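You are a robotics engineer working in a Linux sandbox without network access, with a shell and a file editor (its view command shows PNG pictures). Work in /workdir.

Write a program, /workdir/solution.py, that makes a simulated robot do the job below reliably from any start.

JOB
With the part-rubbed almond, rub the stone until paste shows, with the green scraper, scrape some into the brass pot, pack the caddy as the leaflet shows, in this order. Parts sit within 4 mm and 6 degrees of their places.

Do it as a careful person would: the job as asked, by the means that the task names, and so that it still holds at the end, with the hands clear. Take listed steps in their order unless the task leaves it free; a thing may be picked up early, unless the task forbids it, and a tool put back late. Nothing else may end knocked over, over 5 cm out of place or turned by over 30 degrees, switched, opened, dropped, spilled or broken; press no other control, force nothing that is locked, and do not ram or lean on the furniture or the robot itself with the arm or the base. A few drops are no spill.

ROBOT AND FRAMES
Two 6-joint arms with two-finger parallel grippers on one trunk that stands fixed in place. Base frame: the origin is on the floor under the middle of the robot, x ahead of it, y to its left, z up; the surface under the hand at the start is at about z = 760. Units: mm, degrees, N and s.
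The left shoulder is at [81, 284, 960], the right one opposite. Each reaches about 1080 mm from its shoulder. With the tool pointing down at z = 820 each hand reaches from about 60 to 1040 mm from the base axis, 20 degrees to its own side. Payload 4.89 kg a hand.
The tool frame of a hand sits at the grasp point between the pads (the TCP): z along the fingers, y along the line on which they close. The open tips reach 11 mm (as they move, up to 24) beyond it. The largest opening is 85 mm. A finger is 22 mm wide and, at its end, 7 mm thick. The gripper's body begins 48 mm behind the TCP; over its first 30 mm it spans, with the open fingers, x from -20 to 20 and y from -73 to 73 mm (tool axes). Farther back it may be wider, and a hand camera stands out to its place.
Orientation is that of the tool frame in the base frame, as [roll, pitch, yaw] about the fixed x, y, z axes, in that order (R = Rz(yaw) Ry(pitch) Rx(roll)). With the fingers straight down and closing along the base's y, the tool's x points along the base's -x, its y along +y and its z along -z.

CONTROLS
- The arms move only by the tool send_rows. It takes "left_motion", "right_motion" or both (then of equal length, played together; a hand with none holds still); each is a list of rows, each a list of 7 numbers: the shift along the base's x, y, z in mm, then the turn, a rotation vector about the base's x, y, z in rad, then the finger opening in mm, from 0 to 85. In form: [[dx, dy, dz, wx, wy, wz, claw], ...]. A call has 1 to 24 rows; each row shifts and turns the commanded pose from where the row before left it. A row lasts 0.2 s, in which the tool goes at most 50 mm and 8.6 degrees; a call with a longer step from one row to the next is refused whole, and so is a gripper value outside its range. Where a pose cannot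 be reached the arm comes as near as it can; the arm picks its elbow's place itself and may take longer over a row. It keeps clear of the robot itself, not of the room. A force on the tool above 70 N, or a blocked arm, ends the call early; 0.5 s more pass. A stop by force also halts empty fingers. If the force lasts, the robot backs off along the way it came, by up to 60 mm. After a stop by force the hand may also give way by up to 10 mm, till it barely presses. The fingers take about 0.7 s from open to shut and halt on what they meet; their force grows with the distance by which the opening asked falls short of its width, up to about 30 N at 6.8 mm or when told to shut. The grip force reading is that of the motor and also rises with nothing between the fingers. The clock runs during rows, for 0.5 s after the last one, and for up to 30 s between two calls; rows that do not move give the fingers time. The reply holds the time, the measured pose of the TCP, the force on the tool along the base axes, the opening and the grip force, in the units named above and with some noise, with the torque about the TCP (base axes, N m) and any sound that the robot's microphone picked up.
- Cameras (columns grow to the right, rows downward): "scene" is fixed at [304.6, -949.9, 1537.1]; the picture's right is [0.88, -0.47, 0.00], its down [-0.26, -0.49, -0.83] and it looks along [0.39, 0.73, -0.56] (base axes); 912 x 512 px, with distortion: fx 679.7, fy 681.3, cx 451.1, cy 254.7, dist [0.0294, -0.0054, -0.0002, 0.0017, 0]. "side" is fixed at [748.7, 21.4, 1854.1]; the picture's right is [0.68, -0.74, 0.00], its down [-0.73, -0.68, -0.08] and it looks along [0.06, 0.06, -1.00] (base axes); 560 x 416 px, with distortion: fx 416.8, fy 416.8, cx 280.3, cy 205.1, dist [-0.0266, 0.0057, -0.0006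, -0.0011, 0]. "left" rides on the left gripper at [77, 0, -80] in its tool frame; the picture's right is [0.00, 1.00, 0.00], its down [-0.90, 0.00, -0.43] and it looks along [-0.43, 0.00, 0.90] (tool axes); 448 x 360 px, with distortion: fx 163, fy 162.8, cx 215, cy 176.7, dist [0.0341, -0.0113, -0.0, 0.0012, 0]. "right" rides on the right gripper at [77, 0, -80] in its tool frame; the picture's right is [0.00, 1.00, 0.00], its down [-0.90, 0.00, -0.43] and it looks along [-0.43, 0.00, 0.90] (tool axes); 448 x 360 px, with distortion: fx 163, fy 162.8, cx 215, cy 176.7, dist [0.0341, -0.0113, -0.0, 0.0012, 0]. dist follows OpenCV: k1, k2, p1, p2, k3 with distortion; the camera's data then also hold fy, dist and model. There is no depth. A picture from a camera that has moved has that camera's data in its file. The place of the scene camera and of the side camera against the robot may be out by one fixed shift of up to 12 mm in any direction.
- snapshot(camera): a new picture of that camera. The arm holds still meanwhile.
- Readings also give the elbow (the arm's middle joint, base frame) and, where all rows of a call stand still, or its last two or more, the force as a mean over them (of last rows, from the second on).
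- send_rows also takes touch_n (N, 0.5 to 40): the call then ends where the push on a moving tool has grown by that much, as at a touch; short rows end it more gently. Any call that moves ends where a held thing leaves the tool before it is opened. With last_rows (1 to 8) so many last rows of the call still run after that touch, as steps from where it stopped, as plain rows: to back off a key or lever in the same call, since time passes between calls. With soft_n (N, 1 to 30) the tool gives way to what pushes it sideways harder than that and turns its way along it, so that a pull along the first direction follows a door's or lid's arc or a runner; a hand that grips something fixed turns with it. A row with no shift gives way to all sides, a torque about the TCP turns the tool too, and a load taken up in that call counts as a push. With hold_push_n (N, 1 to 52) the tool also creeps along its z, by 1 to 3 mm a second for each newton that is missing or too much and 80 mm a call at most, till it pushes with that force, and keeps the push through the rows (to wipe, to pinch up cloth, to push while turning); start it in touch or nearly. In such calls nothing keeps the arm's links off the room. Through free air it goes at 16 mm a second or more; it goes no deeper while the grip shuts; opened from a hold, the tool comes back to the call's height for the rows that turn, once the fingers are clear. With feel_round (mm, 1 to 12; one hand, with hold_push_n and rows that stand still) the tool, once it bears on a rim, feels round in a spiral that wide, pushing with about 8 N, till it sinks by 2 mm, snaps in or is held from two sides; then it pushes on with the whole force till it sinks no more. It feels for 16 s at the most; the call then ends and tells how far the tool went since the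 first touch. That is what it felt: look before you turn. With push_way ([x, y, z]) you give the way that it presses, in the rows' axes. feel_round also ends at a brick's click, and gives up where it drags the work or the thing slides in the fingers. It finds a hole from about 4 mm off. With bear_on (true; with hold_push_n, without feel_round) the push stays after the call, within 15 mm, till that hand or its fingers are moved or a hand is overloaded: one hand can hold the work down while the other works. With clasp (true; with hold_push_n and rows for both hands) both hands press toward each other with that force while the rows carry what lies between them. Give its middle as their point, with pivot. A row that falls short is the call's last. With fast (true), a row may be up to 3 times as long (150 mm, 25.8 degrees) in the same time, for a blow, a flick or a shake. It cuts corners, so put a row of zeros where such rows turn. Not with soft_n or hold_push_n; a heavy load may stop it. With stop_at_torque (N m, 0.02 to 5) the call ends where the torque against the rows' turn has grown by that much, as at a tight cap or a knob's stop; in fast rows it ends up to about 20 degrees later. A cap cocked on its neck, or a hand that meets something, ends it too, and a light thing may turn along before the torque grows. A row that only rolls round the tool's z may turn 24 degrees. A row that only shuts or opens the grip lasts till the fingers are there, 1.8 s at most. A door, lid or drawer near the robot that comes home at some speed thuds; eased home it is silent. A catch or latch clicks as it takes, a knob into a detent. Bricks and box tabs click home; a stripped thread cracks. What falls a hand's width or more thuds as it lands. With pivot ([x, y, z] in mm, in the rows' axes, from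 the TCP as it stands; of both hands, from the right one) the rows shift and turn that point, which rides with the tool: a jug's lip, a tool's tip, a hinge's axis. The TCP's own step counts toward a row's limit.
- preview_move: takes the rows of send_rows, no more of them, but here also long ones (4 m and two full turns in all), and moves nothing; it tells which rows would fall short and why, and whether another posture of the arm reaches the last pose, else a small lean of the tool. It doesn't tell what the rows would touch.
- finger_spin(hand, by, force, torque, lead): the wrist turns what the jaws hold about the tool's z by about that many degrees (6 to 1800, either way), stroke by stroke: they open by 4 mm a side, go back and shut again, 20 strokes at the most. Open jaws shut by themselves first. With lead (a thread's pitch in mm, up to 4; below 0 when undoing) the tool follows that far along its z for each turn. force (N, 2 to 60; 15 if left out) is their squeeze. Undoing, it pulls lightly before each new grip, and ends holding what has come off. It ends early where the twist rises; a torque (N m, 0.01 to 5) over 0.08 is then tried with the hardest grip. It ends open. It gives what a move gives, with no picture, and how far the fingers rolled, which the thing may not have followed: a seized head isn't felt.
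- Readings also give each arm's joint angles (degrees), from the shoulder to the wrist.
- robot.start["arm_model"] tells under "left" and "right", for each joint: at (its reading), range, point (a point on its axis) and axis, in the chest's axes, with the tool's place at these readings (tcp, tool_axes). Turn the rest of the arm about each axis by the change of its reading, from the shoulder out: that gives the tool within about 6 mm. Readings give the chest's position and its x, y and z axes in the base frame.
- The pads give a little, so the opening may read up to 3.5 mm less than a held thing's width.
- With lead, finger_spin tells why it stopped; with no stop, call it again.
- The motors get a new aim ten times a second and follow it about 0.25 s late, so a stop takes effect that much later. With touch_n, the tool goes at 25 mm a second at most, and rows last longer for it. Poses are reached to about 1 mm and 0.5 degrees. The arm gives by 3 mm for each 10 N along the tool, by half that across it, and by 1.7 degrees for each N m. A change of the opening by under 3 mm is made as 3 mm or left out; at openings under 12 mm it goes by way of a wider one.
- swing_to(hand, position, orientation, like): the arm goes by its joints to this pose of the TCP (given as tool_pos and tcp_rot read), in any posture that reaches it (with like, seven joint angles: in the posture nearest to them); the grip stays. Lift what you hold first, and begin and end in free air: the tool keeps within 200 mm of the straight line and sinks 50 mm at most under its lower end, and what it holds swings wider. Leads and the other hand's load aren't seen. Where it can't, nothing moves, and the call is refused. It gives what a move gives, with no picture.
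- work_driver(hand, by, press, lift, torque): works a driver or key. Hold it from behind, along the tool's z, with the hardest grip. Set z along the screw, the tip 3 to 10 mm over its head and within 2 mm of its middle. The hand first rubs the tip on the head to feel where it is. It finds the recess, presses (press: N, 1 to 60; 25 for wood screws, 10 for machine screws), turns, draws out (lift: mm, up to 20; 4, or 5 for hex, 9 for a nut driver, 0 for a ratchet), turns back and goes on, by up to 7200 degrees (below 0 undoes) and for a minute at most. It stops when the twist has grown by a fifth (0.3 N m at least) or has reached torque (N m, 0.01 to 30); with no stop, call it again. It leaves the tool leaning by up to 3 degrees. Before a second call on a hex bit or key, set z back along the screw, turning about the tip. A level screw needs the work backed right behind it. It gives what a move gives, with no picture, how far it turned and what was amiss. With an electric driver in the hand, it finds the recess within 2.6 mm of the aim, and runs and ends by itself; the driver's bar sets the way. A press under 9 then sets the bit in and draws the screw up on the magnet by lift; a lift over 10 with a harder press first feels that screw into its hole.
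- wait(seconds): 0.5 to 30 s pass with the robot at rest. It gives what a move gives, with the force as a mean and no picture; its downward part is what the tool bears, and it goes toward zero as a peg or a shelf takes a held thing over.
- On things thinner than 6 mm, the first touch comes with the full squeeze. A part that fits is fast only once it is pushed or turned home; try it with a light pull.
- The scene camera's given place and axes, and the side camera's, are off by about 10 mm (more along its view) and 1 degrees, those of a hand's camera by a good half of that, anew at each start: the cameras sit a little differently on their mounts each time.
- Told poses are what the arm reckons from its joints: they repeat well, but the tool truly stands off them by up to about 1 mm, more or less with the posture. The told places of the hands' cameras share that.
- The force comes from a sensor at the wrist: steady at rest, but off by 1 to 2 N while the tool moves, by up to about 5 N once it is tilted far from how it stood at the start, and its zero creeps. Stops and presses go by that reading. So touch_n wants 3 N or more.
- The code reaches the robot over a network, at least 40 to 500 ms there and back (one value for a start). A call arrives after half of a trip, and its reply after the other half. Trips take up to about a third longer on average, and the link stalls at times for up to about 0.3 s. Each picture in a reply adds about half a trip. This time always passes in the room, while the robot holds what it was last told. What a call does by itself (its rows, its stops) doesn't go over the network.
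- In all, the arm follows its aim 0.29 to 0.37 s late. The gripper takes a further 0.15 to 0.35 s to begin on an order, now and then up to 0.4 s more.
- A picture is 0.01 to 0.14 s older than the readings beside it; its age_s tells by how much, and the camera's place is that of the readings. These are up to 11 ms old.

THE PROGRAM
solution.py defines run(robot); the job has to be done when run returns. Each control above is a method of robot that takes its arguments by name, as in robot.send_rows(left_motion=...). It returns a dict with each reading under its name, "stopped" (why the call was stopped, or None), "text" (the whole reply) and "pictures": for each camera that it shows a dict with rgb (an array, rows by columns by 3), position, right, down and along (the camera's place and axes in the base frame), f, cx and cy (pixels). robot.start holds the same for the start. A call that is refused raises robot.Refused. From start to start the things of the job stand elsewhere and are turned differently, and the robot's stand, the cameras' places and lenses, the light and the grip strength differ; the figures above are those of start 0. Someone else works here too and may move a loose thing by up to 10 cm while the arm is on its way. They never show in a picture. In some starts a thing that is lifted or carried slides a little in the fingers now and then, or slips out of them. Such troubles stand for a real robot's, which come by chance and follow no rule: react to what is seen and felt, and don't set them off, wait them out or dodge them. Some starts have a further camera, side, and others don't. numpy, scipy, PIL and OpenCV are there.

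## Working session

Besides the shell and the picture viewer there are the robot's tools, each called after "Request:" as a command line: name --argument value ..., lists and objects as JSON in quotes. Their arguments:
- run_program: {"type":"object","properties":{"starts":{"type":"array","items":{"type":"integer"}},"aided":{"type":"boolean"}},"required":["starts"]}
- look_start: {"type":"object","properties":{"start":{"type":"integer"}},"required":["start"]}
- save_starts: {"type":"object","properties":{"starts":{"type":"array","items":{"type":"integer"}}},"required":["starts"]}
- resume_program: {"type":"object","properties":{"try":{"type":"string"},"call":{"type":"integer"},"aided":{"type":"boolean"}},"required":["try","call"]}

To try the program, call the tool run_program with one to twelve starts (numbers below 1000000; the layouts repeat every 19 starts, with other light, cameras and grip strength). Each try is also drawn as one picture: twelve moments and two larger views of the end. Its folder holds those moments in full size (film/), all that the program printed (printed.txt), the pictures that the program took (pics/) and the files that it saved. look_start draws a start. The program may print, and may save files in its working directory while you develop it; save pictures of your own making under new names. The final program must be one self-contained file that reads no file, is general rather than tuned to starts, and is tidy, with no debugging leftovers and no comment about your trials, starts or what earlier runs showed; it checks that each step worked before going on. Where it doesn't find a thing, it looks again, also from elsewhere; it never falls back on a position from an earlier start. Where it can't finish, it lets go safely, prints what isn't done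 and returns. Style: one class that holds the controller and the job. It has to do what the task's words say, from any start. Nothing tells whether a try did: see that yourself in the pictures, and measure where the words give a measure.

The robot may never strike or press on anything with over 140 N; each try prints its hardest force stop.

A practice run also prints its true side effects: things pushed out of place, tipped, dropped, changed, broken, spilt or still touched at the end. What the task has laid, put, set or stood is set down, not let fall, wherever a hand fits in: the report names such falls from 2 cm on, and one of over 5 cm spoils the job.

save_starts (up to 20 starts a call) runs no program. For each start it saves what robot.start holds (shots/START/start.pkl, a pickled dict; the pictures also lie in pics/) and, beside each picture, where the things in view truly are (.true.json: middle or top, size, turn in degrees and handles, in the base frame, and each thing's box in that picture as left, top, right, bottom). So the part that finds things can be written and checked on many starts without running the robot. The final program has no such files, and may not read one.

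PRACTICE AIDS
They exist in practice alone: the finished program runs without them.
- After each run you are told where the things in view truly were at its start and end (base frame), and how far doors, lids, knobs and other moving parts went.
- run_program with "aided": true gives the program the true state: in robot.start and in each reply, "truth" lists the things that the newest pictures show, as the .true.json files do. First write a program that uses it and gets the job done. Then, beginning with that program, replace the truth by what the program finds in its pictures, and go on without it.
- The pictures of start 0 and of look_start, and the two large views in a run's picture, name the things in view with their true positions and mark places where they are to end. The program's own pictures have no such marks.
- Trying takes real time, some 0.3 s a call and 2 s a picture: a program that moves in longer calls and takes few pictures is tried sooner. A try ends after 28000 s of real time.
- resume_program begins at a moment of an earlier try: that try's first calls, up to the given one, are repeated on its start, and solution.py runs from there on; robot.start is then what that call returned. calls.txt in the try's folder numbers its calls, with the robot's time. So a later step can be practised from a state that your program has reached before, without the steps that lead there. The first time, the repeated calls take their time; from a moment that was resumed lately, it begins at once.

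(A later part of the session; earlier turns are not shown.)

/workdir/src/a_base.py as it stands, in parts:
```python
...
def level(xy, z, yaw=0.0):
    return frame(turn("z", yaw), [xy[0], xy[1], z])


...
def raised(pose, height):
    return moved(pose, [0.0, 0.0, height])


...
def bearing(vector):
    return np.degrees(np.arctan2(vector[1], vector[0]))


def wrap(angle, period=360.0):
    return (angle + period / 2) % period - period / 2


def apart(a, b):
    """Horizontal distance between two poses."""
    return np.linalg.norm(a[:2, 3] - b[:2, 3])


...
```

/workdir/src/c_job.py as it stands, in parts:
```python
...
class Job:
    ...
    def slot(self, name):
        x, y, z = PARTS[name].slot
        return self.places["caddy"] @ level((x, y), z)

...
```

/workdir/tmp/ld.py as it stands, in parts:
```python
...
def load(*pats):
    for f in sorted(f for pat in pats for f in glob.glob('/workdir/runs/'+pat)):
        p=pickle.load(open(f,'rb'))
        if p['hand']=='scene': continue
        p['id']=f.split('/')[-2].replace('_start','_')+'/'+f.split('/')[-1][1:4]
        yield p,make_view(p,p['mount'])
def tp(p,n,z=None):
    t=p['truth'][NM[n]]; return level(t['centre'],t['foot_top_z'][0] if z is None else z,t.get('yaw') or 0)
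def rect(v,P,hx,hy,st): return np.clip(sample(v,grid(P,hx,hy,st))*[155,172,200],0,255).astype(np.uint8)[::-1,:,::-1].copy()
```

```bash
cd /workdir && sed -n 1,360p src/c_job.py
```

```text
# ------------------------------------------------------------------ the job

class Job:
    """Controller and job. A step that goes wrong raises RuntimeError and is tried again."""

    def __init__(self, robot):
        self.robot = robot
        self.readings = robot.start
        self.claw = {hand: 85.0 for hand in SIDE}
        self.mount = {hand: np.zeros(6) for hand in SIDE}
        self.held = {hand: None for hand in SIDE}       # (name, tool pose in the part's frame)
        self.steadying = None                           # the hand that holds the stone down
        self.waiting = None                             # where the other hand is clear of it
        self.places = {}                                # where each thing was last known to be
        self.homes = {}                                 # where each part last lay free on the table
        self.edge = None                                # of the stone, from its middle
        self.patch = None                               # what was rubbed, from the stone's middle
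        self.slides = []                                # the stone's place before each slide
        self.room_made = False
        self.failed_swings = []                         # directions in which scraping broke off
        self.doubted = None                             # the pose that the last look did not bear out
        self.setbacks = 0                               # in the step at hand
        self.view = None                                # the picture in which a thing was last located
        self.rubs_left = RUBS
        self.packed = []
        self.wide_views = [make_view(picture, np.zeros(6)) for picture in robot.start["pictures"].values()]

    def run(self):
        steps = [("find the caddy", self.survey), ("rub the stone", self.rub),
                 ("scrape paste into the pot", self.fill_pot), ("put the stone back", self.return_stone)]
        steps += [("pack the " + name, lambda name=name: self.pack(name)) for name in PARTS]
        undone, stuck = [], False
        for words, step in steps:
            if stuck or not self.attempt(words, step):
                undone.append(words)
                stuck = stuck or step != self.return_stone
        self.clear_hands()
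        print("Not done: " + ", ".join(undone) if undone else "Done.")

    def attempt(self, words, step):
        for self.setbacks in range(10):
            try:
                step()
                return True
            except (RuntimeError, self.robot.Refused) as trouble:
                print(f"Trying to {words}: {trouble}")
                self.clear_hands()
        return False

    def clear_hands(self):
        """Sets down what is held and takes both hands out of the way."""
        for _ in range(4):
            try:
                self.release_stone()
                for hand in SIDE:
                    if self.held[hand]:
                        self.set_down(hand)
                    self.park(hand)
                return
            except (RuntimeError, self.robot.Refused) as trouble:
                print(f"Clearing the hands: {trouble}")

    # -------------------------------------------------------------- moving

    def pose(self, hand):
        return frame(turn("xyz", self.readings[hand + "_tcp_rot"]), self.readings[hand + "_tool_pos"])

    def force(self, hand):
        return np.array(self.readings[hand + "_wrist_force"])

    def grips(self, hand, width):
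        """Whether the fingers squeeze something of about this width."""
        return -8 < self.readings[hand + "_finger_gap"] - width < 5 and self.readings[hand + "_gripper_force"] > 1.5

    def send(self, hand, steps, **options):
        """Plays the steps and tells why they were stopped, if they were."""
        for first in range(0, len(steps), 24):
            rows = [[*map(float, np.r_[step, 0, 0, 0][:6]), float(self.claw[hand])] for step in steps[first:first + 24]]
            self.readings = self.robot.send_rows(**{hand + "_motion": rows}, **options)
            if self.held[hand] and not self.grips(hand, PARTS[self.held[hand][0]].width):
                raise RuntimeError(f"the {self.forget_load(hand)} slipped out of the fingers")
            if self.readings["stopped"]:
                return self.readings["stopped"]
        return None

    def forget_load(self, hand):
        """Notes that the held part now lies under the hand, and tells its name."""
        (name, grip), self.held[hand] = self.held[hand], None
        lying = self.pose(hand) @ np.linalg.inv(grip)
        self.places[name] = level(lying[:2, 3], TABLE_Z, bearing(lying[:, 0]))
        return name

    def move(self, hand, *goals, pace=45):
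        for _ in range(4):
            stopped = self.send(hand, path_steps(hand, [self.pose(hand), *goals], pace))
            if not stopped:
                return
            if "left the tool" not in stopped:
                break
        raise RuntimeError(stopped)

    def settle(self, hand, goal):
        """Takes out what is left of the way to a pose."""
        for _ in range(2):
            off = np.linalg.inv(goal) @ self.pose(hand)
            if apart(goal, self.pose(hand)) > 0.5 or Rotation.from_matrix(off[:3, :3]).magnitude() > 0.007:
                self.move(hand, goal)

    def feel(self, hand, goal, pace=2.0, force=3):
        """Moves slowly toward the goal and tells whether something was touched on the way."""
        return bool(self.send(hand, path_steps(hand, [self.pose(hand), goal], pace), touch_n=force))

    def grip(self, hand, opening):
        self.claw[hand] = opening
        self.send(hand, [np.zeros(6)])

    def lowest(self, hand, pose):
        """Height of the lowest point of the fingers and of what they hold."""
        points = np.array([[-11, 0, 24], [11, 0, 24]], float)
        if self.held[hand]:
            name, grip = self.held[hand]
            points = np.vstack([points, apply(np.linalg.inv(grip), np.vstack(PARTS[name].solids))])
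        return apply(pose, points)[:, 2].min()

    def at_height(self, hand, pose, height):
        return raised(pose, height - self.lowest(hand, pose))

    def clear_height(self, hand, *poses):
        """A height that is free along the way through these poses; things are carried no higher than they must be."""
        if not self.held[hand]:
            return TABLE_Z + 70
        way_points = np.linspace(poses[0][:2, 3], poses[-1][:2, 3], 30)
        if "pot" in self.packed and np.linalg.norm(way_points - self.slot("pot")[:2, 3], axis=1).min() < 110:
            return TABLE_Z + (68 if "lid" in self.packed else 46)
        return TABLE_Z + 42

    def travel(self, hand, goal, opening=None):
        """Goes up, across and down to the goal, after the other hand has made way."""
        if self.steadying is None:
            self.park(OTHER[hand])
        self.cross(hand, goal, opening)

    def cross(self, hand, goal, opening=None, height=None):
        start = self.pose(hand)
        height = height or self.clear_height(hand, start, goal)
        over = [self.at_height(hand, pose, height) for pose in (start, goal) if self.lowest(hand, pose) < height - 2]
        if self.lowest(hand, start) < height - 15:
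            self.move(hand, over.pop(0), pace=15)
        if opening is not None and not self.held[hand]:
            self.claw[hand] = opening
        self.move(hand, *over, *over[-1:], goal, pace=PARTS[self.held[hand][0]].pace if self.held[hand] else 45)

    def park(self, hand):
        rest = tool_pose((470, 590 * SIDE[hand], 1000), 0)
        if apart(self.pose(hand), rest) > 30:
            self.cross(hand, rest, 85)

    # -------------------------------------------------------------- looking

    def snap(self, camera):
        picture = self.robot.snapshot(camera=camera)["pictures"][camera]
        return make_view(picture, self.mount.get(camera, np.zeros(6)))

    def look(self, hand, point, heading, height=175, aside=0.0):
        """A picture of a point on the table from as nearly above it as the arm allows."""
        eye = np.array([point[0], point[1], TABLE_Z + height])
        poses = (tool_pose(eye - short * way(heading + swing), heading + swing, lean, CAMERA + [0, aside, 0])
                 for short, lean in ((18, 0), (60, 0), (100, 12), (140, 25), (220, 25))
                 for swing in (0, 30, -30, 60, -60, 90, -90, 120, -120, 150, -150, 180))
        pose = next((pose for pose in poses if reaches(hand, pose)), None)
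        if pose is None:
            raise RuntimeError("a thing lies out of reach")
        self.travel(hand, raised(pose, max(0, self.clear_height(hand, pose) - self.lowest(hand, pose))), 85)
        return self.snap(hand)

    def still_there(self, hand, thing, pose, least, within):
        """A last look from where the hand is, since someone may have moved the thing while it was on its way.
        A thing that was doubted, and then found at the same place again, is not doubted twice."""
        seen, agrees, _ = fit(self.snap(hand), thing, pose)
        there = (agrees > least and apart(seen, pose) < within
                 or self.doubted is not None and apart(self.doubted, pose) < 2.5)
        self.doubted = None if there else pose
        return there

    def nearer_hand(self, pose):
        busy = [hand for hand in SIDE if self.held[hand]]
        return busy[0] if busy else "left" if pose[1, 3] > 0 else "right"

    def overviews(self):
        """The wide pictures at hand, then new ones from more and more places."""
        yield from list(self.wide_views)
        self.wide_views = []
        for x, y in ((600, -250), (600, 200), (760, -150), (740, 350), (480, -550), (450, 450), (720, -600), (450, -50)):
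            hand = self.nearer_hand(level((x, y), TABLE_Z))
            pose = tool_pose((x, y, TABLE_Z + 320), 0, 20 if x > 700 else 5, CAMERA)
            if reaches(hand, pose):
                self.travel(hand, pose, 85)
                self.wide_views.append(self.snap(hand))
                yield self.wide_views[-1]
        yield self.snap("scene")

    def search(self, name, rough, near):
        """Looks closely where a thing was last seen, then, with empty hands, wherever a wide picture hints at it."""
        def guesses():
            yield from [self.places[name]] if name in self.places else []
            for view in [] if any(self.held.values()) else self.overviews():
                yield from (guess for guess in rough(view) if guess is not None)

        tried = []
        for guess in guesses():
            distance = min(np.linalg.norm(guess[:2, 3] - shoulder(hand)[:2]) for hand in SIDE)
            if 330 < distance < 1130 and all(apart(guess, other) > 45 for other in tried):
                tried.append(guess)
                found = near(guess)
                if found is not None and apart(found, guess) > 30:
                    found = near(found)
                if found is not None:
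                    self.places[name] = found
                    return found
        self.places.pop(name, None)
        raise RuntimeError(f"the {name} is not to be seen")

    def survey(self):
        self.locate_caddy()
        for hand in SIDE:
            self.calibrate(hand)

    def locate_caddy(self):
        def near(guess):
            hand = self.nearer_hand(guess)
            view = self.look(hand, guess[:3, 3], wrap(bearing(guess[:, 0]) + 90, 180), 175 if self.held[hand] else 250)
            return find_caddy(view, level(guess[:2, 3], TABLE_Z), 300, 300, self.packed)

        return self.search("caddy", lambda view: [find_caddy(view, WORK_AREA, 360, 680, self.packed)], near)

    def calibrate(self, hand):
        """Finds how the hand's camera sits on its mount, from the caddy's lettering seen from four sides."""
        caddy = self.places["caddy"]
        across = wrap(bearing(caddy[:, 0]) + 90, 180)
        stands = ((across, 0), (across + 90, 60), (across + 25, 0), (across - 90, 60))
        views = [self.look(hand, caddy[:3, 3] - back * way(heading), heading) for heading, back in stands]
        told, mount, shift = [view.told for view in views], np.zeros(6), np.zeros(3)

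        def misses(values):
            pose = caddy @ level(values[6:8], 0, values[8])
            return np.concatenate([values[:6] / [5, 5, 8, 0.6, 0.6, 0.6]]
                                  + [label_misses(remount(camera, values[:6]), seen, pose)
                                     for camera, seen in zip(told, labels)])

        for rough in (True, False, False):
            labels = []
            for view in views:
                view.pose, pose = remount(view.told, mount), caddy @ level(shift[:2], 0, shift[2])
                if rough:
                    pose = fit(view, CADDY, pose, spans=(20, 10, 8))[0]
                labels.append(find_labels(view, pose, self.packed, 10 if rough else 5))
            solved = least_squares(misses, np.r_[mount, shift], loss="soft_l1")
            mount, shift = solved.x[:6], solved.x[6:]
        if sum(len(seen) >= 3 for seen in labels) < 3 or np.percentile(np.abs(solved.fun), 85) > 3:
            raise RuntimeError("the caddy's lettering does not agree between the pictures")
        self.mount[hand], self.places["caddy"] = mount, caddy @ level(shift[:2], 0, shift[2])

    def slot(self, name):
        x, y, z = PARTS[name].slot
        return self.places["caddy"] @ level((x, y), z)

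    def see_slot(self, hand, name, heading, aside):
        """A near picture of a part's place; brings the caddy's pose up to date."""
        for _ in range(3):
            view = self.look(hand, self.slot(name)[:3, 3], heading, 165, aside)
            caddy = refine_caddy(view, self.places["caddy"], self.packed)
            if caddy is not None and apart(caddy, self.places["caddy"]) < 12:
                self.places["caddy"] = caddy
                return
            self.locate_caddy()
            aside = -aside
        raise RuntimeError("the caddy cannot be made out")

    def on_table(self, pose):
        """Whether a part at this pose would lie clear of the caddy and the stone's plate."""
        x, y, _ = np.abs(apply(np.linalg.inv(self.places["caddy"]), pose[:3, 3]))
        return (x > 155 or y > 65) and not ("stone" in self.places and apart(pose, self.places["stone"]) < 90)

    def locate(self, name, planner):
        """The exact pose of a loose part, seen by the hand that `planner` would take it with."""
        part = PARTS[name]

        def near(guess):
            hand, grip = planner(guess) or (self.nearer_hand(guess), tool_pose(np.zeros(3), 0))
            self.view = self.look(hand, guess[:3, 3], heading_and_tilt(hand, guess @ grip)[0], 175,
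                                  45 if self.held[hand] else 0)
            found = measure(self.view, part, level(guess[:2, 3], TABLE_Z), 110, TABLE_HUES, part.sure[0])
            if name in self.homes and (found is None or not self.on_table(found)):
                taken = [self.slot(other) for other in self.packed]
                found = measure_fallen(self.view, part, level(guess[:2, 3], BOARD_Z), taken)
            if found is not None and part.period == 180:
                found = level(found[:2, 3], found[2, 3], wrap(bearing(found[:, 0]), 180))
            return found

        return self.search(name, lambda view: spot(view, part, WORK_AREA, 340, 660, 2.5), near)

    def locate_stone(self):
        """Finds the stone, and the almond if it shows on it."""
        def near(guess):
            hand = self.nearer_hand(guess)
            height, aside = (165, 85) if self.held[hand] else (190, 0)
            self.view = self.look(hand, guess[:3, 3], outward(hand, guess[:3, 3]), height, aside)
            stone = find_stone(self.view, guess, 200, 200)
            if stone is not None:
                stone, self.edge = refine_stone(self.view, stone)
            if stone is not None:
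                self.places["almond"] = measure(self.view, ALMOND, stone, 50, STONE_HUES)
            return stone

        return self.search("stone", lambda view: [find_stone(view, WORK_AREA, 400, 660)], near)

    # -------------------------------------------------------------- taking and setting down

    def pick(self, name, planner):
        """Takes a part from the table and tells which hand has it."""
        for _ in range(3):
            pose = self.locate(name, planner)
            plan = planner(pose)
            if plan is None or pose[2, 3] > TABLE_Z + 1:
                self.retrieve(name, pose)
                continue
            hand, grip = plan
            self.hover(hand, name, pose @ grip, 14)
            if not self.still_there(hand, PARTS[name], pose, 0.4, 3.8):
                continue
            if self.take(hand, name, pose, grip, 2.5):
                self.homes[name] = pose
                return hand
            self.retrieve(name, pose)
        raise RuntimeError(f"the {name} cannot be taken as it lies")

    def retrieve(self, name, pose):
        """Takes a part that lies awkwardly, in any way that works, back to where it lay free."""
        part = PARTS[name]
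        changes = [level((share * part.radius, 0), 0) if part.period else level((0, 0), 0, 130 * share)
                   for share in (0, -0.45, 0.2, -0.7, 0.5)]
        heights = (BOARD_Z, TABLE_Z) if self.on_table(pose) else (WALL_Z, BOARD_Z, TABLE_Z + 3)
        for change, height in product(changes if name in self.homes else [], heights):
            pose = raised(pose, height - pose[2, 3])
            hand, grip = plan_grip(name, pose, self.homes[name]) or (None, None)
            if hand and reaches(hand, pose @ change @ grip):
                self.hover(hand, name, raised(pose @ change @ grip, WALL_Z + 4 - height), 6 if part.period else 18)
                if self.take(hand, name, pose, change @ grip, part.height - part.tips + 2):
                    if not part.period:
                        self.homes[name] = frame(pose[:3, :3], self.homes[name][:3, 3])
                    return self.set_down(hand)
        raise RuntimeError(f"the fingers cannot get at the {name}")

    def hover(self, hand, name, pose, play):
        """Brings the fingers above a grip, opened by `play` more than the part is wide."""
        part = PARTS[name]
        over = raised(pose, max(part.height, 18) - part.tips + 8)
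        self.travel(hand, over, part.width + play)
        self.settle(hand, over)
```

```bash
cd /workdir && sed -n 360,700p src/c_job.py; cat src/z_dbg.py; cat src/z_plan.py; cat tmp/z_plan_drops.py
```

```text
    def take(self, hand, name, pose, grip, slack):
        """Lowers the open fingers to within `slack` of the grip and shuts them; tells whether they have the part."""
        part, wide = PARTS[name], self.claw[hand]
        if self.feel(hand, pose @ grip, 4):
            if self.pose(hand)[2, 3] > (pose @ grip)[2, 3] + slack:
                return False
            self.move(hand, raised(self.pose(hand), 1))
        for opening in (part.shut, max(part.shut - 1.5, 0)):
            self.grip(hand, opening)
            if self.grips(hand, part.width):
                inside = np.linalg.inv(grip)
                inside[[0, 2], 3] = (np.linalg.inv(self.pose(hand)) @ pose)[[0, 2], 3]
                self.held[hand] = (name, np.linalg.inv(inside))
                return True
            self.grip(hand, wide)
        return False

    def lower(self, hand, goal, rise, beyond=6, force=3):
        """Lowers the held part from `rise` above the goal until it bears; tells how high above it that is."""
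        pose = goal @ self.held[hand][1]
        self.settle(hand, raised(pose, rise))
        self.feel(hand, raised(self.pose(hand), -rise - beyond), force=force)
        return self.pose(hand)[2, 3] - pose[2, 3]

    def let_go(self, hand):
        self.grip(hand, PARTS[self.forget_load(hand)].width + 9)
        self.move(hand, raised(self.pose(hand), 30), pace=10)

    def set_down(self, hand):
        """Lays the held part back on the table."""
        name, grip = self.held[hand]
        self.travel(hand, raised(self.homes[name] @ grip, 25))
        high = self.lower(hand, self.homes[name], 25, 14)
        if high > 6:    # it may hang askew in the fingers
            self.lower(hand, self.homes[name], high + 2, 0, 8)
        self.let_go(hand)

    # -------------------------------------------------------------- rubbing

    def rub(self):
        """Rubs the almond to and fro on the steadied stone and leaves it beside the rubbed patch."""
        plan = self.plan_rubbing()
        if self.rubs_left <= RUBS - LEAST_RUBS and (plan is None or self.setbacks > 6):
            self.rubs_left = 0      # the scraper will show whether that was enough
            return
        if plan is None:
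            raise RuntimeError("the almond does not lie within reach on the stone")
        hand = plan.hand
        self.steady(hand, nest_pose(plan.patch, plan.heading, plan.lean), plan.hold, NEST_GAP + 8)
        face = self.feel_stone(hand, nest_pose(self.see_almond(plan), plan.heading, plan.lean))
        self.patch = plan.patch - self.places["stone"][:3, 3]
        bout, idle = max(4 - abs(plan.lean) // 3, 1), 0
        while self.rubs_left:
            rubs = min(self.rubs_left, bout)
            rubbed = self.rub_bout(plan, face, rubs, plan.aside if rubs == self.rubs_left else plan.patch)
            drift = np.linalg.norm(self.places["almond"][:3, 3] - self.see_almond(plan))
            if rubbed and drift < 8:
                self.rubs_left -= rubbed
            elif (idle := idle + 1) == 3:
                raise RuntimeError("the almond does not stay between the fingertips")
            bout = min(2 * bout, 14) if rubbed == rubs and drift < 3 else (bout + 1) // 2
        self.release_stone()

    def plan_rubbing(self):
        """A plan, or None. Where the stone stands too far off for a good hold, it is first drawn a little nearer."""
        stone = self.locate_stone()
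        for swing in (50, -50):
            if self.places["almond"] is None:
                hand = self.nearer_hand(stone)
                view = self.look(hand, stone[:3, 3], outward(hand, stone[:3, 3]) + swing, 150)
                self.places["almond"] = measure(view, ALMOND, stone, 50, STONE_HUES, 0.4)
        almond = self.places["almond"]
        if almond is None:
            return None
        plan = plan_rub(stone, self.edge, almond)
        if plan.worth < (8 if self.patch is None else -2) and len(self.slides) < 3:
            view = self.look(self.nearer_hand(stone), stone[:3, 3] - [120, 0, 0], 0, 280)
            options = [(plan.worth, plan.worth, None)]
            for shift in free_shifts(view, stone):
                worth = plan_rub(moved(stone, shift), self.edge, moved(almond, shift)).worth
                options.append((worth - 0.05 * np.linalg.norm(shift), worth, shift))
            worth, shift = best(options)
            if worth < 3 and not self.room_made:
                self.make_room()
                return self.plan_rubbing()
            if shift is not None:
                self.slide_stone(shift)
                return self.plan_rubbing()
        return plan if plan.hand else None

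    def make_room(self):
        """Slides the caddy a little toward the robot, out of the stone's way."""
        caddy, self.room_made = self.locate_caddy(), True
        hand, spot = self.nearer_hand(caddy), apply(caddy, (4, -6, BOARD_Z - TABLE_Z))
        if room_for_caddy(self.look(hand, spot - [80, 0, 0], 0, 280), caddy, CADDY_SHIFT):
            self.press(hand, tool_pose(spot, 0, 30, FINGERTIP), [CADDY_SHIFT / 12] * 12)
            self.locate_caddy()

    def slide_stone(self, shift):
        """Slides the stone in its plate under the fingertips, which stay clear of the almond."""
        stone, almond, hand = self.places["stone"], self.places["almond"], self.nearer_hand(self.places["stone"])
        near_side = 180 + wrap(bearing(shift), 180)
        spots = [stone[:3, 3] + radius * way(near_side) for radius in (38, 0, -20)]
        spot = max(spots, key=lambda spot: 0 if almond is None else min(np.linalg.norm(spot - almond[:3, 3]), 33))
        self.slides.append(stone)
        self.press(hand, tool_pose(spot, outward(hand, spot), 30, FINGERTIP), [shift / 18] * 18)
        self.places["stone"] = moved(stone, shift)

    def return_stone(self):
        for _ in range(3):
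            if not self.slides or apart(self.locate_stone(), self.slides[0]) < 15:
                return
            self.slide_stone((self.slides[0] - self.places["stone"])[:3, 3])
        raise RuntimeError("the stone does not go along with the fingertips")

    def press(self, hand, pose, steps=()):
        """Presses the fingertips down at this pose and plays the steps; without steps the push stays."""
        self.travel(hand, raised(pose, 12), HOLD_GAP)
        zero = np.clip(self.force(hand)[2], -4, 4)
        if not self.feel(hand, raised(pose, -6), 3) or abs(self.pose(hand)[2, 3] - pose[2, 3]) > 4:
            raise RuntimeError("the fingertips did not come down at the height they should")
        self.send(hand, [np.zeros(3)] * 6 + list(steps), hold_push_n=float(11 + zero), push_way=[0, 0, -1],
                  bear_on=not steps)

    def steady(self, hand, work, hold, opening=None):
        """The hand waits beside its work while the other one comes to hold the stone down."""
        self.waiting = waiting_pose(hand, work, hold)
        self.travel(hand, self.waiting, opening)
        self.steadying = OTHER[hand]
        self.press(self.steadying, hold)

    def release_stone(self):
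        holder, self.steadying = self.steadying, None
        if holder:
            self.cross(OTHER[holder], self.waiting, None, STONE_Z + 22)
            self.park(holder)

    def see_almond(self, plan):
        """Where the almond is, seen from just above it."""
        hand, last = plan.hand, self.places["almond"][:3, 3]
        self.cross(hand, raised(nest_pose(last, plan.heading, plan.lean), 35), NEST_GAP + 8, STONE_Z + 10)
        almond = measure(self.snap(hand), ALMOND, level(last, STONE_Z), 40, STONE_HUES)
        if (almond is None or np.linalg.norm(almond[:3, 3] - last) > 16
                or abs(wrap(bearing(almond[:, 0]) - plan.heading, 180)) > 20):
            raise RuntimeError("the almond does not lie as it was left")
        self.places["almond"] = almond
        return almond[:3, 3]

    def feel_stone(self, hand, nest):
        """The height at which the fingertips touch the stone beside the almond."""
        middle = self.places["stone"]
        beside = min((moved(nest, side * 23 * nest[:3, 1]) for side in (-1, 1)), key=lambda pose: apart(pose, middle))
        self.claw[hand] = NEST_GAP + 4
        self.move(hand, raised(beside, 20), raised(beside, 6), pace=15)
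        if not self.feel(hand, raised(beside, -8), 1.5) or abs(self.pose(hand)[2, 3] - nest[2, 3] + 2.5) > 2.5:
            raise RuntimeError("the stone's face is not where it should be")
        face = self.lowest(hand, self.pose(hand))
        self.move(hand, raised(beside, 15))
        return face

    def nest_almond(self, hand, nest, face):
        """Narrows the fingertips over the almond's flanks. They must not stop wider than asked,
        or they go on to squeeze at the first touch and snap off it."""
        self.claw[hand] = NEST_GAP + 8
        self.move(hand, raised(nest, 12), pace=12)
        self.settle(hand, raised(nest, 12))
        free = self.force(hand)
        self.feel(hand, self.at_height(hand, self.pose(hand), face + 4.8), 3)
        for gap in NEST_GAP + np.array([0, 0.3, -0.2, 0.15, 0.45, -0.1, 0.4, -0.3]):
            self.grip(hand, gap)
            if self.readings[hand + "_finger_gap"] < gap:
                return free
            self.grip(hand, gap + 7)
        self.grip(hand, NEST_GAP)
        return free

    def rub_bout(self, plan, face, rubs, end):
        """Presses the almond on the stone, rubs it on the patch and slides it to the end point.
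        Tells in how many of the rubs it was felt to bear the push."""
        hand, start = plan.hand, self.places["almond"][:3, 3]
        nest, ahead, across = nest_pose(start, plan.heading, plan.lean), way(plan.heading), way(plan.heading + 90)
        free = self.nest_almond(hand, nest, face)

        def pressed(point, gain):
            """The pose abreast of a point at the height that gives the rubbing force, the fingertips off the stone."""
            deeper = gain * np.clip(RUB_FORCE - (self.force(hand) - free)[2], -3, 4)
            return self.at_height(hand, moved(nest, across * ((point - start) @ across)),
                                  max(self.lowest(hand, self.pose(hand)) - deeper, face + 1.2))

        for _ in range(4):
            if (self.force(hand) - free)[2] < 1.5:
                self.move(hand, pressed(start, 0.3))
        if self.lowest(hand, self.pose(hand)) > face + 5.3:
            raise RuntimeError("the fingertips stand on top of the almond")
        self.move(hand, pressed(start, 0.25), pressed(plan.patch, 0.25), pace=5)
        rubbed, creep = 0, 0.25 * plan.lean * ahead     # under leaning fingers the almond creeps on in each rub
        for count in range(rubs):
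            along = np.clip((plan.patch - start) @ ahead, -2, 2) * ahead
            steps = np.outer(np.diff(RUB_SWING * np.sin(np.linspace(0, 8 * np.pi, 25))), across) + (along - creep) / 24
            steps[0] += (pressed(plan.patch, 0.2) - self.pose(hand))[:3, 3]
            nest, start = moved(nest, along - creep), start + along
            if not self.send(hand, steps) and np.linalg.norm(self.force(hand) - free) > 1.5:
                rubbed += 1
            if rubbed < count:
                break
        left_at = start + across * (((end if rubbed == rubs else plan.patch) - start) @ across)
        self.move(hand, pressed(left_at, 0.2), pace=5)
        self.places["almond"] = level(left_at, STONE_Z, plan.heading)
        self.grip(hand, NEST_GAP + 8)
        self.move(hand, raised(self.pose(hand), 12))
        return rubbed

    # -------------------------------------------------------------- scraping

    def fill_pot(self):
        """Scrapes and wipes until a good dab lies in the pot; rubs more where the stone yields too little."""
        if self.rubs_left:
            self.rub()
        self.locate_stone()
        self.locate("pot", lambda pose: plan_grip("pot", pose))
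        hand = self.pick("scraper", plan_scraper_grip)
        for _ in range(2):
            self.scrape(hand)
            for wipes_left in (3, 2, 1, 0):
                pot = self.locate("pot", lambda pose: (hand, tool_pose(np.zeros(3), 0)))
                if not wipes_left or not paste_on_blade(self.view, self.held_scraper(hand)):
                    break
                self.wipe_into_pot(hand, pot)
            dab = paste_in_pot(self.view, pot)
            if dab > GOOD_DAB:
                break
        self.set_down(hand)
        if dab < LEAST_DAB:
            self.rubs_left = RUBS // 2
            raise RuntimeError("too little paste has come into the pot")

    def held_scraper(self, hand):
        """The scraper's pose, checked in the hand's last picture."""
        scraper = self.pose(hand) @ np.linalg.inv(self.held[hand][1])
        if not lies_in_hand(self.view, scraper):
            raise RuntimeError("the scraper has tipped in the fingers")
        return scraper

    def scrape(self, hand):
        """Pushes the blade's edge over the rubbed patch, lane by lane."""
        stone = self.locate_stone()
        self.held_scraper(hand)
        plan = plan_scrape(hand, self.held[hand][1], stone, self.edge, stone[:3, 3] + self.patch, self.places["almond"],
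                           [swing for swing in (0, 15, 30, 45) if swing not in self.failed_swings])
        if plan is None:
            self.failed_swings = []
            raise RuntimeError("the blade cannot get at the rubbed patch")
        swing, strokes, hold = plan
        self.failed_swings.append(swing)
        self.steady(hand, strokes[0][0], hold)
        lifted = []
        for first, last in strokes:
            self.move(hand, *lifted, raised(first, 20), raised(first, 12), pace=25)
            if not self.feel(hand, raised(first, -12)):
                raise RuntimeError("the blade did not meet the stone")
            self.send(hand, [[0, 0, -0.6]] + [(last - first)[:3, 3] / 10] * 10 + [np.zeros(3)])
            lifted = [raised(last, 20)]
        self.failed_swings.pop()
        self.release_stone()

    def wipe_into_pot(self, hand, pot):
        """Draws the blade's edge backward over the pot's floor."""
        heading = outward(hand, pot[:3, 3]) + 15 * SIDE[hand]
        ahead = way(heading)
        start = blade_pose(self.held[hand][1], [*pot[:2, 3], POT_FLOOR_Z] - 12 * ahead, heading, 58)
        self.travel(hand, raised(start, 34))
        if not self.still_there(hand, PARTS["pot"], pot, 0.15, 7):
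            return
        if not self.feel(hand, raised(start, -10), 2.5) or abs(self.pose(hand)[2, 3] - start[2, 3]) > 9:
            raise RuntimeError("the blade did not meet the pot's floor")
        up, still = np.array([0, 0, 2.5]), np.zeros(3)
        stroke = [still] + [2.4 * ahead] * 5 + [still, 2 * up, -12 * ahead, still, -up, -up]
        self.send(hand, [-0.3 * up] + (stroke * 6)[1:-2])
        self.move(hand, raised(start, 42), pace=15)

    # -------------------------------------------------------------- packing

    def pack(self, name):
        if "caddy" not in self.places:
            self.locate_caddy()
        if name not in self.places or apart(self.places[name], self.slot(name)) > 25 or not self.check(name):
            self.put_in(self.pick(name, lambda pose: plan_grip(name, pose, self.slot(name))), name)
            if not self.check(name):
                raise RuntimeError(f"the {name} does not sit in its place")
        self.packed.append(name)

    def put_in(self, hand, name):
        """Lowers the held part into its place, feeling round a little where it bears too high."""
        part, grip = PARTS[name], self.held[hand][1]

        def goal():
            return self.slot(name) if part.period else frame(self.homes[name][:3, :3], self.slot(name)[:3, 3])

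        for _ in range(3):
            self.see_slot(hand, name, heading_and_tilt(hand, goal() @ grip)[0], 30 if part.radius > 30 else 0)
            if not reaches(hand, goal() @ grip):
                raise RuntimeError("the caddy has gone out of this hand's reach")
            self.travel(hand, raised(goal() @ grip, part.wall + 12))
            if self.still_there(hand, CADDY, self.places["caddy"], 0.08, 10):
                break
        high, place = self.lower(hand, goal(), part.wall + 12), goal()
        if high > 3:
            for shift in ((2, 0), (-2, 0), (0, 2), (0, -2)):
                self.move(hand, raised(self.pose(hand), 3))
                if self.lower(hand, goal() @ level(shift, 0), high + 3) < high - 2.5:
                    break
            else:
                self.move(hand, raised(self.pose(hand), 3))
                self.lower(hand, place, high + 3, 1, 7)
        self.let_go(hand)

    def check(self, name):
        """Whether the part sits in its place, as seen from above; in doubt, the caddy is looked for anew."""
        hand = min(SIDE, key=lambda hand: apart(self.pose(hand), self.slot(name)))
        heading = heading_and_tilt(hand, self.pose(hand))[0]
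        if sits(self.look(hand, self.slot(name)[:3, 3], heading, 165), name, self.places["caddy"]):
            return True
        caddy = self.locate_caddy()
        view = self.look(hand, self.slot(name)[:3, 3], wrap(bearing(caddy[:, 0]) + 90, 180))
        exact = refine_caddy(view, caddy, self.packed + [name])
        return sits(view, name, caddy if exact is None else exact)


def run(robot):
    Job(robot).run()


import pickle as _pk
NM={'pot':'brass pot','lid':'pot lid','nutmeg':'nutmeg','turmeric':'turmeric root','sandalwood':'sandalwood stick','scraper':'green scraper','spatula':'face-pack spatula','caddy':'teak caddy','stone':'rubbing stone','almond':'part-rubbed almond'}
np.set_printoptions(precision=1,suppress=True,linewidth=200)
_log=open('log.txt','w')
def LOG(*a): print(*a,file=_log,flush=True)
class Spy:
    def __init__(s,r):
        s.r=r; s.start=r.start; s.Refused=r.Refused; s.T={}; s.n=0; s.clock=0; s.note(r.start)
    def note(s,r):
        tr=r.get('truth'); s.clock=r.get('clock',s.clock)
        if tr:
            for t in (tr['things'] if isinstance(tr,dict) else tr): s.T[t['name']]=t
        return r
    def send_rows(s,**k):
        s.n+=1; r=s.note(s.r.send_rows(**k))
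        odd=[x for x in r if 'reach' in x]
        if odd or (r['stopped'] and 'as much as' not in r['stopped']): LOG('  !!',s.n,odd,r['stopped'])
        if getattr(s,'verbose',0):
            h='left' if 'left_motion' in k else 'right'; LOG('    ',s.n,r[h+'_tool_pos'],r[h+'_wrist_force'],r[h+'_finger_gap'],r[h+'_gripper_force'],'touch' if r['stopped'] else '')
        return r
    def snapshot(s,camera):
        import sys
        s.n+=1; r=s.note(s.r.snapshot(camera=camera)); j=s.job
        names=[]; f=sys._getframe(2)
        while f: names.append(f.f_code.co_name); f=f.f_back
        tag=[n for n in names if n not in('look','near','search','w','<listcomp>','guesses','snap','_still','still_there')][0]
        p=dict(r['pictures'][camera]); p.update(truth=dict(s.T),mount=j.mount.get(camera),places=dict(j.places),held=j.held.get(camera),packed=list(j.packed),tool=j.pose(camera) if camera in SIDE else None,hand=camera)
        _pk.dump(p,open(f'v{s.n:03d}_{tag}.pkl','wb'))
        return r
def _wrap(name):
    f=getattr(Job,name)
    def w(s,*a,**k):
        R=s.robot; v=getattr(R,'verbose',0)
        if name in('rub','fill_pot','pack','scrape','wipe_into_pot','set_down','steady','pick','slide_stone','retrieve','make_room'): LOG(f'[{R.n} t{R.clock:.0f}]',name,[x for x in a if isinstance(x,(str,tuple))])
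        if name in('rub','fill_pot','pack'): _pk.dump({x:y for x,y in s.__dict__.items() if x not in('robot','readings','wide_views','view')},open(f's{R.n:03d}.pkl','wb'))
        if name in('rub_bout','scrape','wipe_into_pot','lower','slide_stone','take','feel_stone','press'): R.verbose=1
        def rel(n,P,t=None):
            t=R.T.get(NM[n]); 
            if t is None or P is None: return 'n/a'
            return f"{n} off {apply(np.linalg.inv(P),t['centre'])[:2]} yaw {wrap(t['yaw']-bearing(P[:,0])):.1f} foot {t['foot_top_z'][0]-P[2,3]:.1f} tilt {t['tilt']}"
        if name in('lower','scrape','wipe_into_pot'): n,g=s.held[a[0]]; LOG('  in hand',rel(n,s.pose(a[0])@np.linalg.inv(g)))
        try: r=f(s,*a,**k)
        except RuntimeError as e:
            if name in('rub','fill_pot','pack','survey'): LOG('  FAIL',R.n,e)
            raise
        finally: R.verbose=v
        if name=='search': LOG('  found',R.n,rel(a[0],r), rel('almond',s.places['almond']) if a[0]=='stone' else '')
        if name=='see_almond': LOG('  ',rel('almond',s.places['almond']),r[:2],'left',s.rubs_left)
        if name=='calibrate': LOG('  mount',a[0],s.mount[a[0]],rel('caddy',s.places['caddy']))
        if name=='see_slot': LOG('  ',R.n,rel('caddy',s.places['caddy']))
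        if name=='plan_rubbing' and r: LOG('  plan',r.hand,r.lean,'%.0f %.0f'%(r.heading,r.worth),s.places['stone'][:2,3])
        if name in('check','take'): LOG('  ',name,r)
        if name=='lower': LOG('  high %.1f'%r)
        if name=='pack' and 'teak caddy' in R.T:
            c=R.T['teak caddy']; x,y,z=PARTS[a[0]].slot; LOG('  PACKED',rel(a[0],level(c['centre'],760,c['yaw'])@level((x,y),z)))
        return r
    setattr(Job,name,w)
for _n in 'survey rub fill_pot pack scrape wipe_into_pot set_down steady pick search see_almond calibrate see_slot lower rub_bout slide_stone plan_rubbing take retrieve check make_room feel_stone press'.split(): _wrap(_n)
_st=Job.still_there
def _still(s,hand,thing,*a):
    ok=_st(s,hand,thing,*a)
    if not ok: LOG('   still False',[n for n in PARTS if PARTS[n] is thing] or 'caddy')
    return ok
Job.still_there=_still
def _wf(name):
    f=globals()[name]
    def w(*a): r=f(*a); LOG('  ',name,r); return r
    globals()[name]=w
for _n in('paste_in_pot','paste_on_blade','sits'): _wf(_n)
CADS={0: [707.0, 11.0], 1: [758.0, -52.0], 2: [608.0, -102.0], 3: [659.0, -120.0], 4: [613.0, -37.0], 5: [628.0, -182.0], 6: [604.0, -221.0], 7: [655.0, -200.0], 8: [676.0, -18.0], 9: [686.0, -113.0], 10: [616.0, -126.0], 11: [603.0, -62.0], 12: [561.0, -224.0], 13: [643.0, -166.0], 14: [675.0, -73.0], 15: [673.0, -91.0], 16: [709.0, -25.0], 17: [582.0, -246.0], 18: [720.0, -129.0]}
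def run(robot):
    spy=Spy(robot); spy.job=job=Job(spy)
    if 'teak caddy' not in spy.T: return job.run()
    lay=min(CADS,key=lambda i:np.linalg.norm(np.array(CADS[i])-spy.T['teak caddy']['centre'][:2])); mode=PLAN.get(lay,PLAN.get('*')); LOG('layout',lay,mode)
    global RUBS,LEAST_DAB,GOOD_DAB,LEAST_RUBS
    if mode=='all': return job.run()
    if callable(mode): job.attempt("survey",job.survey); return mode(job,spy)
    if mode!='pack': RUBS=job.rubs_left=abs(mode); LEAST_DAB,GOOD_DAB,LEAST_RUBS=4,6,2
    if mode!='pack' and mode<0: return job.run()
    steps=[job.survey]
    if mode=='pack': steps+=[lambda n=n:job.pack(n) for n in PARTS]
    else: job.rubs_left=mode; steps+=[job.rub,job.fill_pot,job.return_stone]
    fails=0
    for st in steps:
        for _ in range(4):
            if spy.clock>LIMIT: break
            try: st(); break
            except (RuntimeError,robot.Refused) as e:
                print('trouble',spy.n,e); job.clear_hands()
    job.clear_hands()
PLAN={'*':'all'}; LIMIT=800
def drops(job,spy):
    import sys
    rng=np.random.default_rng(int(job.mount['left'][0]*1000)%9973); done=set(); mv=Job.move
    def move(s,hand,*goals,pace=45):
        h=s.held[hand]
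        if h and h[0] not in done and apart(s.pose(hand),goals[-1])>60:
            done.add(h[0]); st=path_steps(hand,[s.pose(hand),*goals],pace)
            s.send(hand,st[:int(len(st)*rng.uniform(0.35,0.95))]); s.grip(hand,PARTS[h[0]].width+8)
        return mv(s,hand,*goals,pace=pace)
    Job.move=move
    for n in PARTS:
        for k in range(3):
            try: job.pack(n); break
            except (RuntimeError,spy.Refused) as e:
                t=spy.T[NM[n]]
                if k: print(n,spy.n,e,t['centre'],t['tilt'])
                job.clear_hands()
        else: job.packed.append(n)
    job.clear_hands()
PLAN={'*':drops,1:12}; LIMIT=900
```

```bash
cd /workdir && for d in runs/055_start*; do echo "== $d"; grep -E "nutmeg" $d/log.txt | cut -c1-150; done; cat tmp/ld.py; cat tmp/sub.py
```

```text
== runs/055_start102
[434 t976] pack ['nutmeg']
[434 t976] pick ['nutmeg']
  found 439 nutmeg off [0.4 0.7] yaw 0.2 foot 0.0 tilt 0 
  in hand nutmeg off [-0.8 -0.2] yaw -0.1 foot -0.3 tilt 1
  PACKED nutmeg off [1.1 0.5] yaw 0.0 foot 0.0 tilt 0
== runs/055_start111
[262 t715] pack ['nutmeg']
[262 t715] pick ['nutmeg']
  found 265 nutmeg off [ 0. -0.] yaw 0.2 foot 0.0 tilt 0 
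  in hand nutmeg off [-0.1  0.4] yaw -2.8 foot -0.3 tilt 6
  PACKED nutmeg off [ 0.5 -1.1] yaw -4.0 foot 0.0 tilt 0
== runs/055_start112
[237 t589] pack ['nutmeg']
[237 t589] pick ['nutmeg']
  found 239 nutmeg off [ 1.1 -0.5] yaw -0.3 foot 0.0 tilt 0 
  in hand nutmeg off [0.8 0.2] yaw -0.9 foot -0.8 tilt 0
  PACKED nutmeg off [-0.  -0.9] yaw -1.0 foot 0.0 tilt 0
== runs/055_start113
[244 t608] pack ['nutmeg']
[244 t608] pick ['nutmeg']
  found 249 nutmeg off [ 0.4 -0.4] yaw 0.3 foot 0.0 tilt 0 
  in hand nutmeg off [0.4 0.1] yaw 0.5 foot 0.2 tilt 1
  PACKED nutmeg off [ 0.5 -0.1] yaw 0.0 foot 0.0 tilt 0
== runs/055_start114
== runs/055_start115
[317 t741] pack ['nutmeg']
[317 t741] pick ['nutmeg']
  found 320 nutmeg off [-0.7 -0.3] yaw -0.2 foot 0.0 tilt 0 
  in hand nutmeg off [-0.9  0.3] yaw 0.0 foot 0.0 tilt 0
  PACKED nutmeg off [0.  0.6] yaw 0.0 foot 0.0 tilt 0
== runs/055_start116
[254 t630] pack ['nutmeg']
[254 t630] pick ['nutmeg']
  found 257 nutmeg off [ 0.5 -0.4] yaw 0.8 foot 0.0 tilt 0 
  in hand nutmeg off [-0.2 -0.1] yaw 0.7 foot -0.6 tilt 0
  PACKED nutmeg off [-1.4  1.2] yaw 0.0 foot 0.0 tilt 0
== runs/055_start117
[429 t902] pack ['nutmeg']
[429 t902] pick ['nutmeg']
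  found 434 nutmeg off [ 0.4 -0.5] yaw -0.3 foot 0.0 tilt 0 
  in hand nutmeg off [ 0.6 -0.3] yaw -0.5 foot -0.9 tilt 5
  PACKED nutmeg off [0.5 1.3] yaw -1.0 foot 0.0 tilt 0
== runs/055_start118
[258 t659] pack ['nutmeg']
[258 t659] pick ['nutmeg']
  found 277 nutmeg off [-0.1 -0. ] yaw -0.6 foot 0.0 tilt 0 
  in hand nutmeg off [-0.5 -0.8] yaw -0.9 foot -0.4 tilt 1
  PACKED nutmeg off [ 0.6 -1.3] yaw -1.0 foot 0.0 tilt 0
== runs/055_start128
[405 t926] pack ['nutmeg']
[405 t926] pick ['nutmeg']
  found 410 nutmeg off [ 0.2 -0.6] yaw -0.1 foot 0.0 tilt 0 
  in hand nutmeg off [0.4 0.3] yaw -10.7 foot 0.1 tilt 1
  PACKED nutmeg off [0.5 0.3] yaw -15.0 foot 0.0 tilt 0
import sys,pickle,glob; sys.path.insert(0,'/workdir'); sys.path.insert(0,'/workdir/tmp')
from solution import *
from mont import mont
def load(*pats):
    for f in sorted(f for pat in pats for f in glob.glob('/workdir/runs/'+pat)):
        p=pickle.load(open(f,'rb'))
        if p['hand']=='scene': continue
        p['id']=f.split('/')[-2].replace('_start','_')+'/'+f.split('/')[-1][1:4]
        yield p,make_view(p,p['mount'])
def tp(p,n,z=None):
    t=p['truth'][NM[n]]; return level(t['centre'],t['foot_top_z'][0] if z is None else z,t.get('yaw') or 0)
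def rect(v,P,hx,hy,st): return np.clip(sample(v,grid(P,hx,hy,st))*[155,172,200],0,255).astype(np.uint8)[::-1,:,::-1].copy()
A,B,C,D=['/workdir/src/'+x for x in('a_base.py','b_plan.py','c_job.py','z_dbg.py')]
def sub(f,a,b):
    s=open(f).read(); assert s.count(a)==1,(f,a,s.count(a)); open(f,'w').write(s.replace(a,b))
```

```bash
cd /workdir && grep -A28 "pack \['nutmeg'\]" runs/055_start128/log.txt | cut -c1-150; grep -h -E "PACKED" runs/0[3-5]*/log.txt | awk '{print $2}' | sort | uniq -c; python3 - <<'E'
import glob,re
import numpy as np
R={}
for f in sorted(glob.glob('runs/0[3-5]*/log.txt')):
    for l in open(f):
        m=re.match(r'\s+PACKED (\w+) off \[\s*(\S+)\s+(\S+)\s*\] yaw (\S+) foot (\S+) tilt (\S+)',l)
        if m:
            n=m[1]; x,y,yaw,foot,t=map(float,m.groups()[1:])
            if n in('pot','lid'): yaw=0
            if n in('nutmeg','sandalwood','turmeric'): 
                R.setdefault(n+'_flip',[]).append(abs(yaw)>90); yaw=(yaw+90)%180-90
            if np.hypot(x,y)>3 or abs(yaw)>4 or abs(foot)>1 or t>5: print(f.split('/')[1],l.strip())
for k in R: print(k,np.mean(R[k]))
E
```

```text
[405 t926] pack ['nutmeg']
[405 t926] pick ['nutmeg']
  found 410 nutmeg off [ 0.2 -0.6] yaw -0.1 foot 0.0 tilt 0 
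     413 [719.8, 310.5, 788.7] [-1.1, -1.0, 0.1] 34.0 0.1 
     414 [719.7, 310.5, 788.7] [-0.6, -1.0, 0.2] 19.2 10.1 
   take True
   419 caddy off [0.1 0.4] yaw 0.1 foot 0.0 tilt 0
  in hand nutmeg off [0.4 0.3] yaw -10.7 foot 0.1 tilt 1
     422 [703.6, -112.8, 799.0] [-0.3, -0.5, 0.8] 19.2 8.1 touch
  high 0.3
   sits True
   check True
  PACKED nutmeg off [0.5 0.3] yaw -15.0 foot 0.0 tilt 0
[427 t976] pack ['turmeric']
[427 t976] pick ['turmeric']
  found 431 turmeric off [ 0.  -0.4] yaw 0.3 foot 0.0 tilt 0 
     436 [687.4, 269.9, 786.5] [0.1, -0.7, 0.2] 28.8 0.1 
     437 [687.4, 269.9, 786.5] [-0.1, -1.0, 0.4] 13.9 8.5 
   take True
   441 caddy off [0.1 0.2] yaw 0.2 foot 0.0 tilt 0
  in hand turmeric off [-0.   0.1] yaw 0.3 foot -0.6 tilt 5
     444 [637.8, -77.4, 814.2] [0.1, -1.1, -0.6] 13.7 7.2 
     445 [637.7, -77.4, 796.3] [-0.2, -0.4, 0.5] 13.7 7.5 touch
  high -0.2
   sits True
   check True
  PACKED turmeric off [-0.6 -0.1] yaw 0.0 foot 0.0 tilt 0
[450 t1017] pack ['sandalwood']
[450 t1017] pick ['sandalwood']
     37 lid
     32 nutmeg
     38 pot
     35 sandalwood
     36 scraper
     31 spatula
     35 turmeric
041_start0 PACKED lid off [0.8 0.5] yaw 45.0 foot -2.0 tilt 0
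041_start12 PACKED lid off [1.3 1.3] yaw 8.0 foot -2.0 tilt 0
041_start13 PACKED lid off [1.7 0.9] yaw 14.0 foot -2.0 tilt 0
041_start17 PACKED lid off [-0.6 -0.8] yaw 8.0 foot -2.0 tilt 0
041_start17 PACKED nutmeg off [-452.5  -81.7] yaw 92.0 foot -10.0 tilt 0
041_start18 PACKED lid off [ 0.7 -0.7] yaw -12.0 foot -2.0 tilt 0
041_start2 PACKED lid off [1.6 1.4] yaw -157.0 foot -2.0 tilt 0
041_start5 PACKED lid off [1.1 1.2] yaw 140.0 foot -2.0 tilt 0
041_start9 PACKED lid off [-0.8  1.1] yaw 7.0 foot -2.0 tilt 0
042_start2 PACKED nutmeg off [0.5 1.8] yaw -14.0 foot 0.0 tilt 0
047_start43 PACKED turmeric off [0.7 0.5] yaw 0.0 foot -4.0 tilt 120
047_start43 PACKED scraper off [11.6  1.3] yaw -1.0 foot 6.0 tilt 19
047_start51 PACKED turmeric off [ 0.9 -0. ] yaw -180.0 foot -4.0 tilt 155
047_start51 PACKED sandalwood off [-0.4  0.4] yaw 0.0 foot -2.0 tilt 82
047_start52 PACKED nutmeg off [ 0.5 -1.7] yaw 0.0 foot -7.0 tilt 116
047_start52 PACKED sandalwood off [-0.6  1.7] yaw -180.0 foot -2.0 tilt 100
047_start53 PACKED turmeric off [-0.6 -2.9] yaw -1.0 foot -3.0 tilt 114
047_start53 PACKED sandalwood off [1.2 0.7] yaw 0.0 foot -2.0 tilt 172
047_start55 PACKED turmeric off [0.4 1.3] yaw -1.0 foot -3.0 tilt 66
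055_start128 PACKED nutmeg off [0.5 0.3] yaw -15.0 foot 0.0 tilt 0
nutmeg_flip 0.0625
turmeric_flip 0.02857142857142857
sandalwood_flip 0.2857142857142857
```

```bash
cd /workdir && cat tmp/mont.py; cat > tmp/nm1.py <<'E'
from ld import *
ims=[];L=[]
for p,v in load('04[1-9]*/v*_check.pkl','05*/v*_check.pkl'):
    if p['packed']!=['pot','lid']: continue
    c=p['places']['caddy']; slot=c@level((40,28),10)
    t=tp(p,'nutmeg')
    if apart(t,slot)>10: continue
    im=rect(v,raised(slot,8),30,24,0.2)
    im=np.clip(im*1.8,0,255).astype(np.uint8)
    cv2.putText(im,f"{p['id']} {wrap(bearing(t[:,0])-bearing(slot[:,0]),180):.0f}",(3,14),0,0.45,(255,255,255),1)
    ims.append(im)
print(len(ims))
ims=ims[-20:]
while len(ims)%5: ims.append(ims[0]*0)
cv2.imwrite('tmp/nm.png',np.vstack([np.hstack(ims[i:i+5]) for i in range(0,len(ims),5)]))
E
python3 tmp/nm1.py
```

```text
import cv2,numpy as np,sys
def mont(files,cols,out,scale=1.0):
    ims=[cv2.imread(f) if isinstance(f,str) else f for f in files]
    ims=[cv2.resize(i,None,fx=scale,fy=scale,interpolation=cv2.INTER_CUBIC if scale>1 else cv2.INTER_AREA) for i in ims]
    h=max(i.shape[0] for i in ims); w=max(i.shape[1] for i in ims)
    rows=(len(ims)+cols-1)//cols
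    M=np.zeros((h*rows,w*cols,3),np.uint8)
    for k,i in enumerate(ims):
        M[k//cols*h:k//cols*h+i.shape[0],k%cols*w:k%cols*w+i.shape[1]]=i
    cv2.imwrite(out,M)
if __name__=='__main__':
    mont(sys.argv[4:],int(sys.argv[2]),sys.argv[1],float(sys.argv[3]))
27
```

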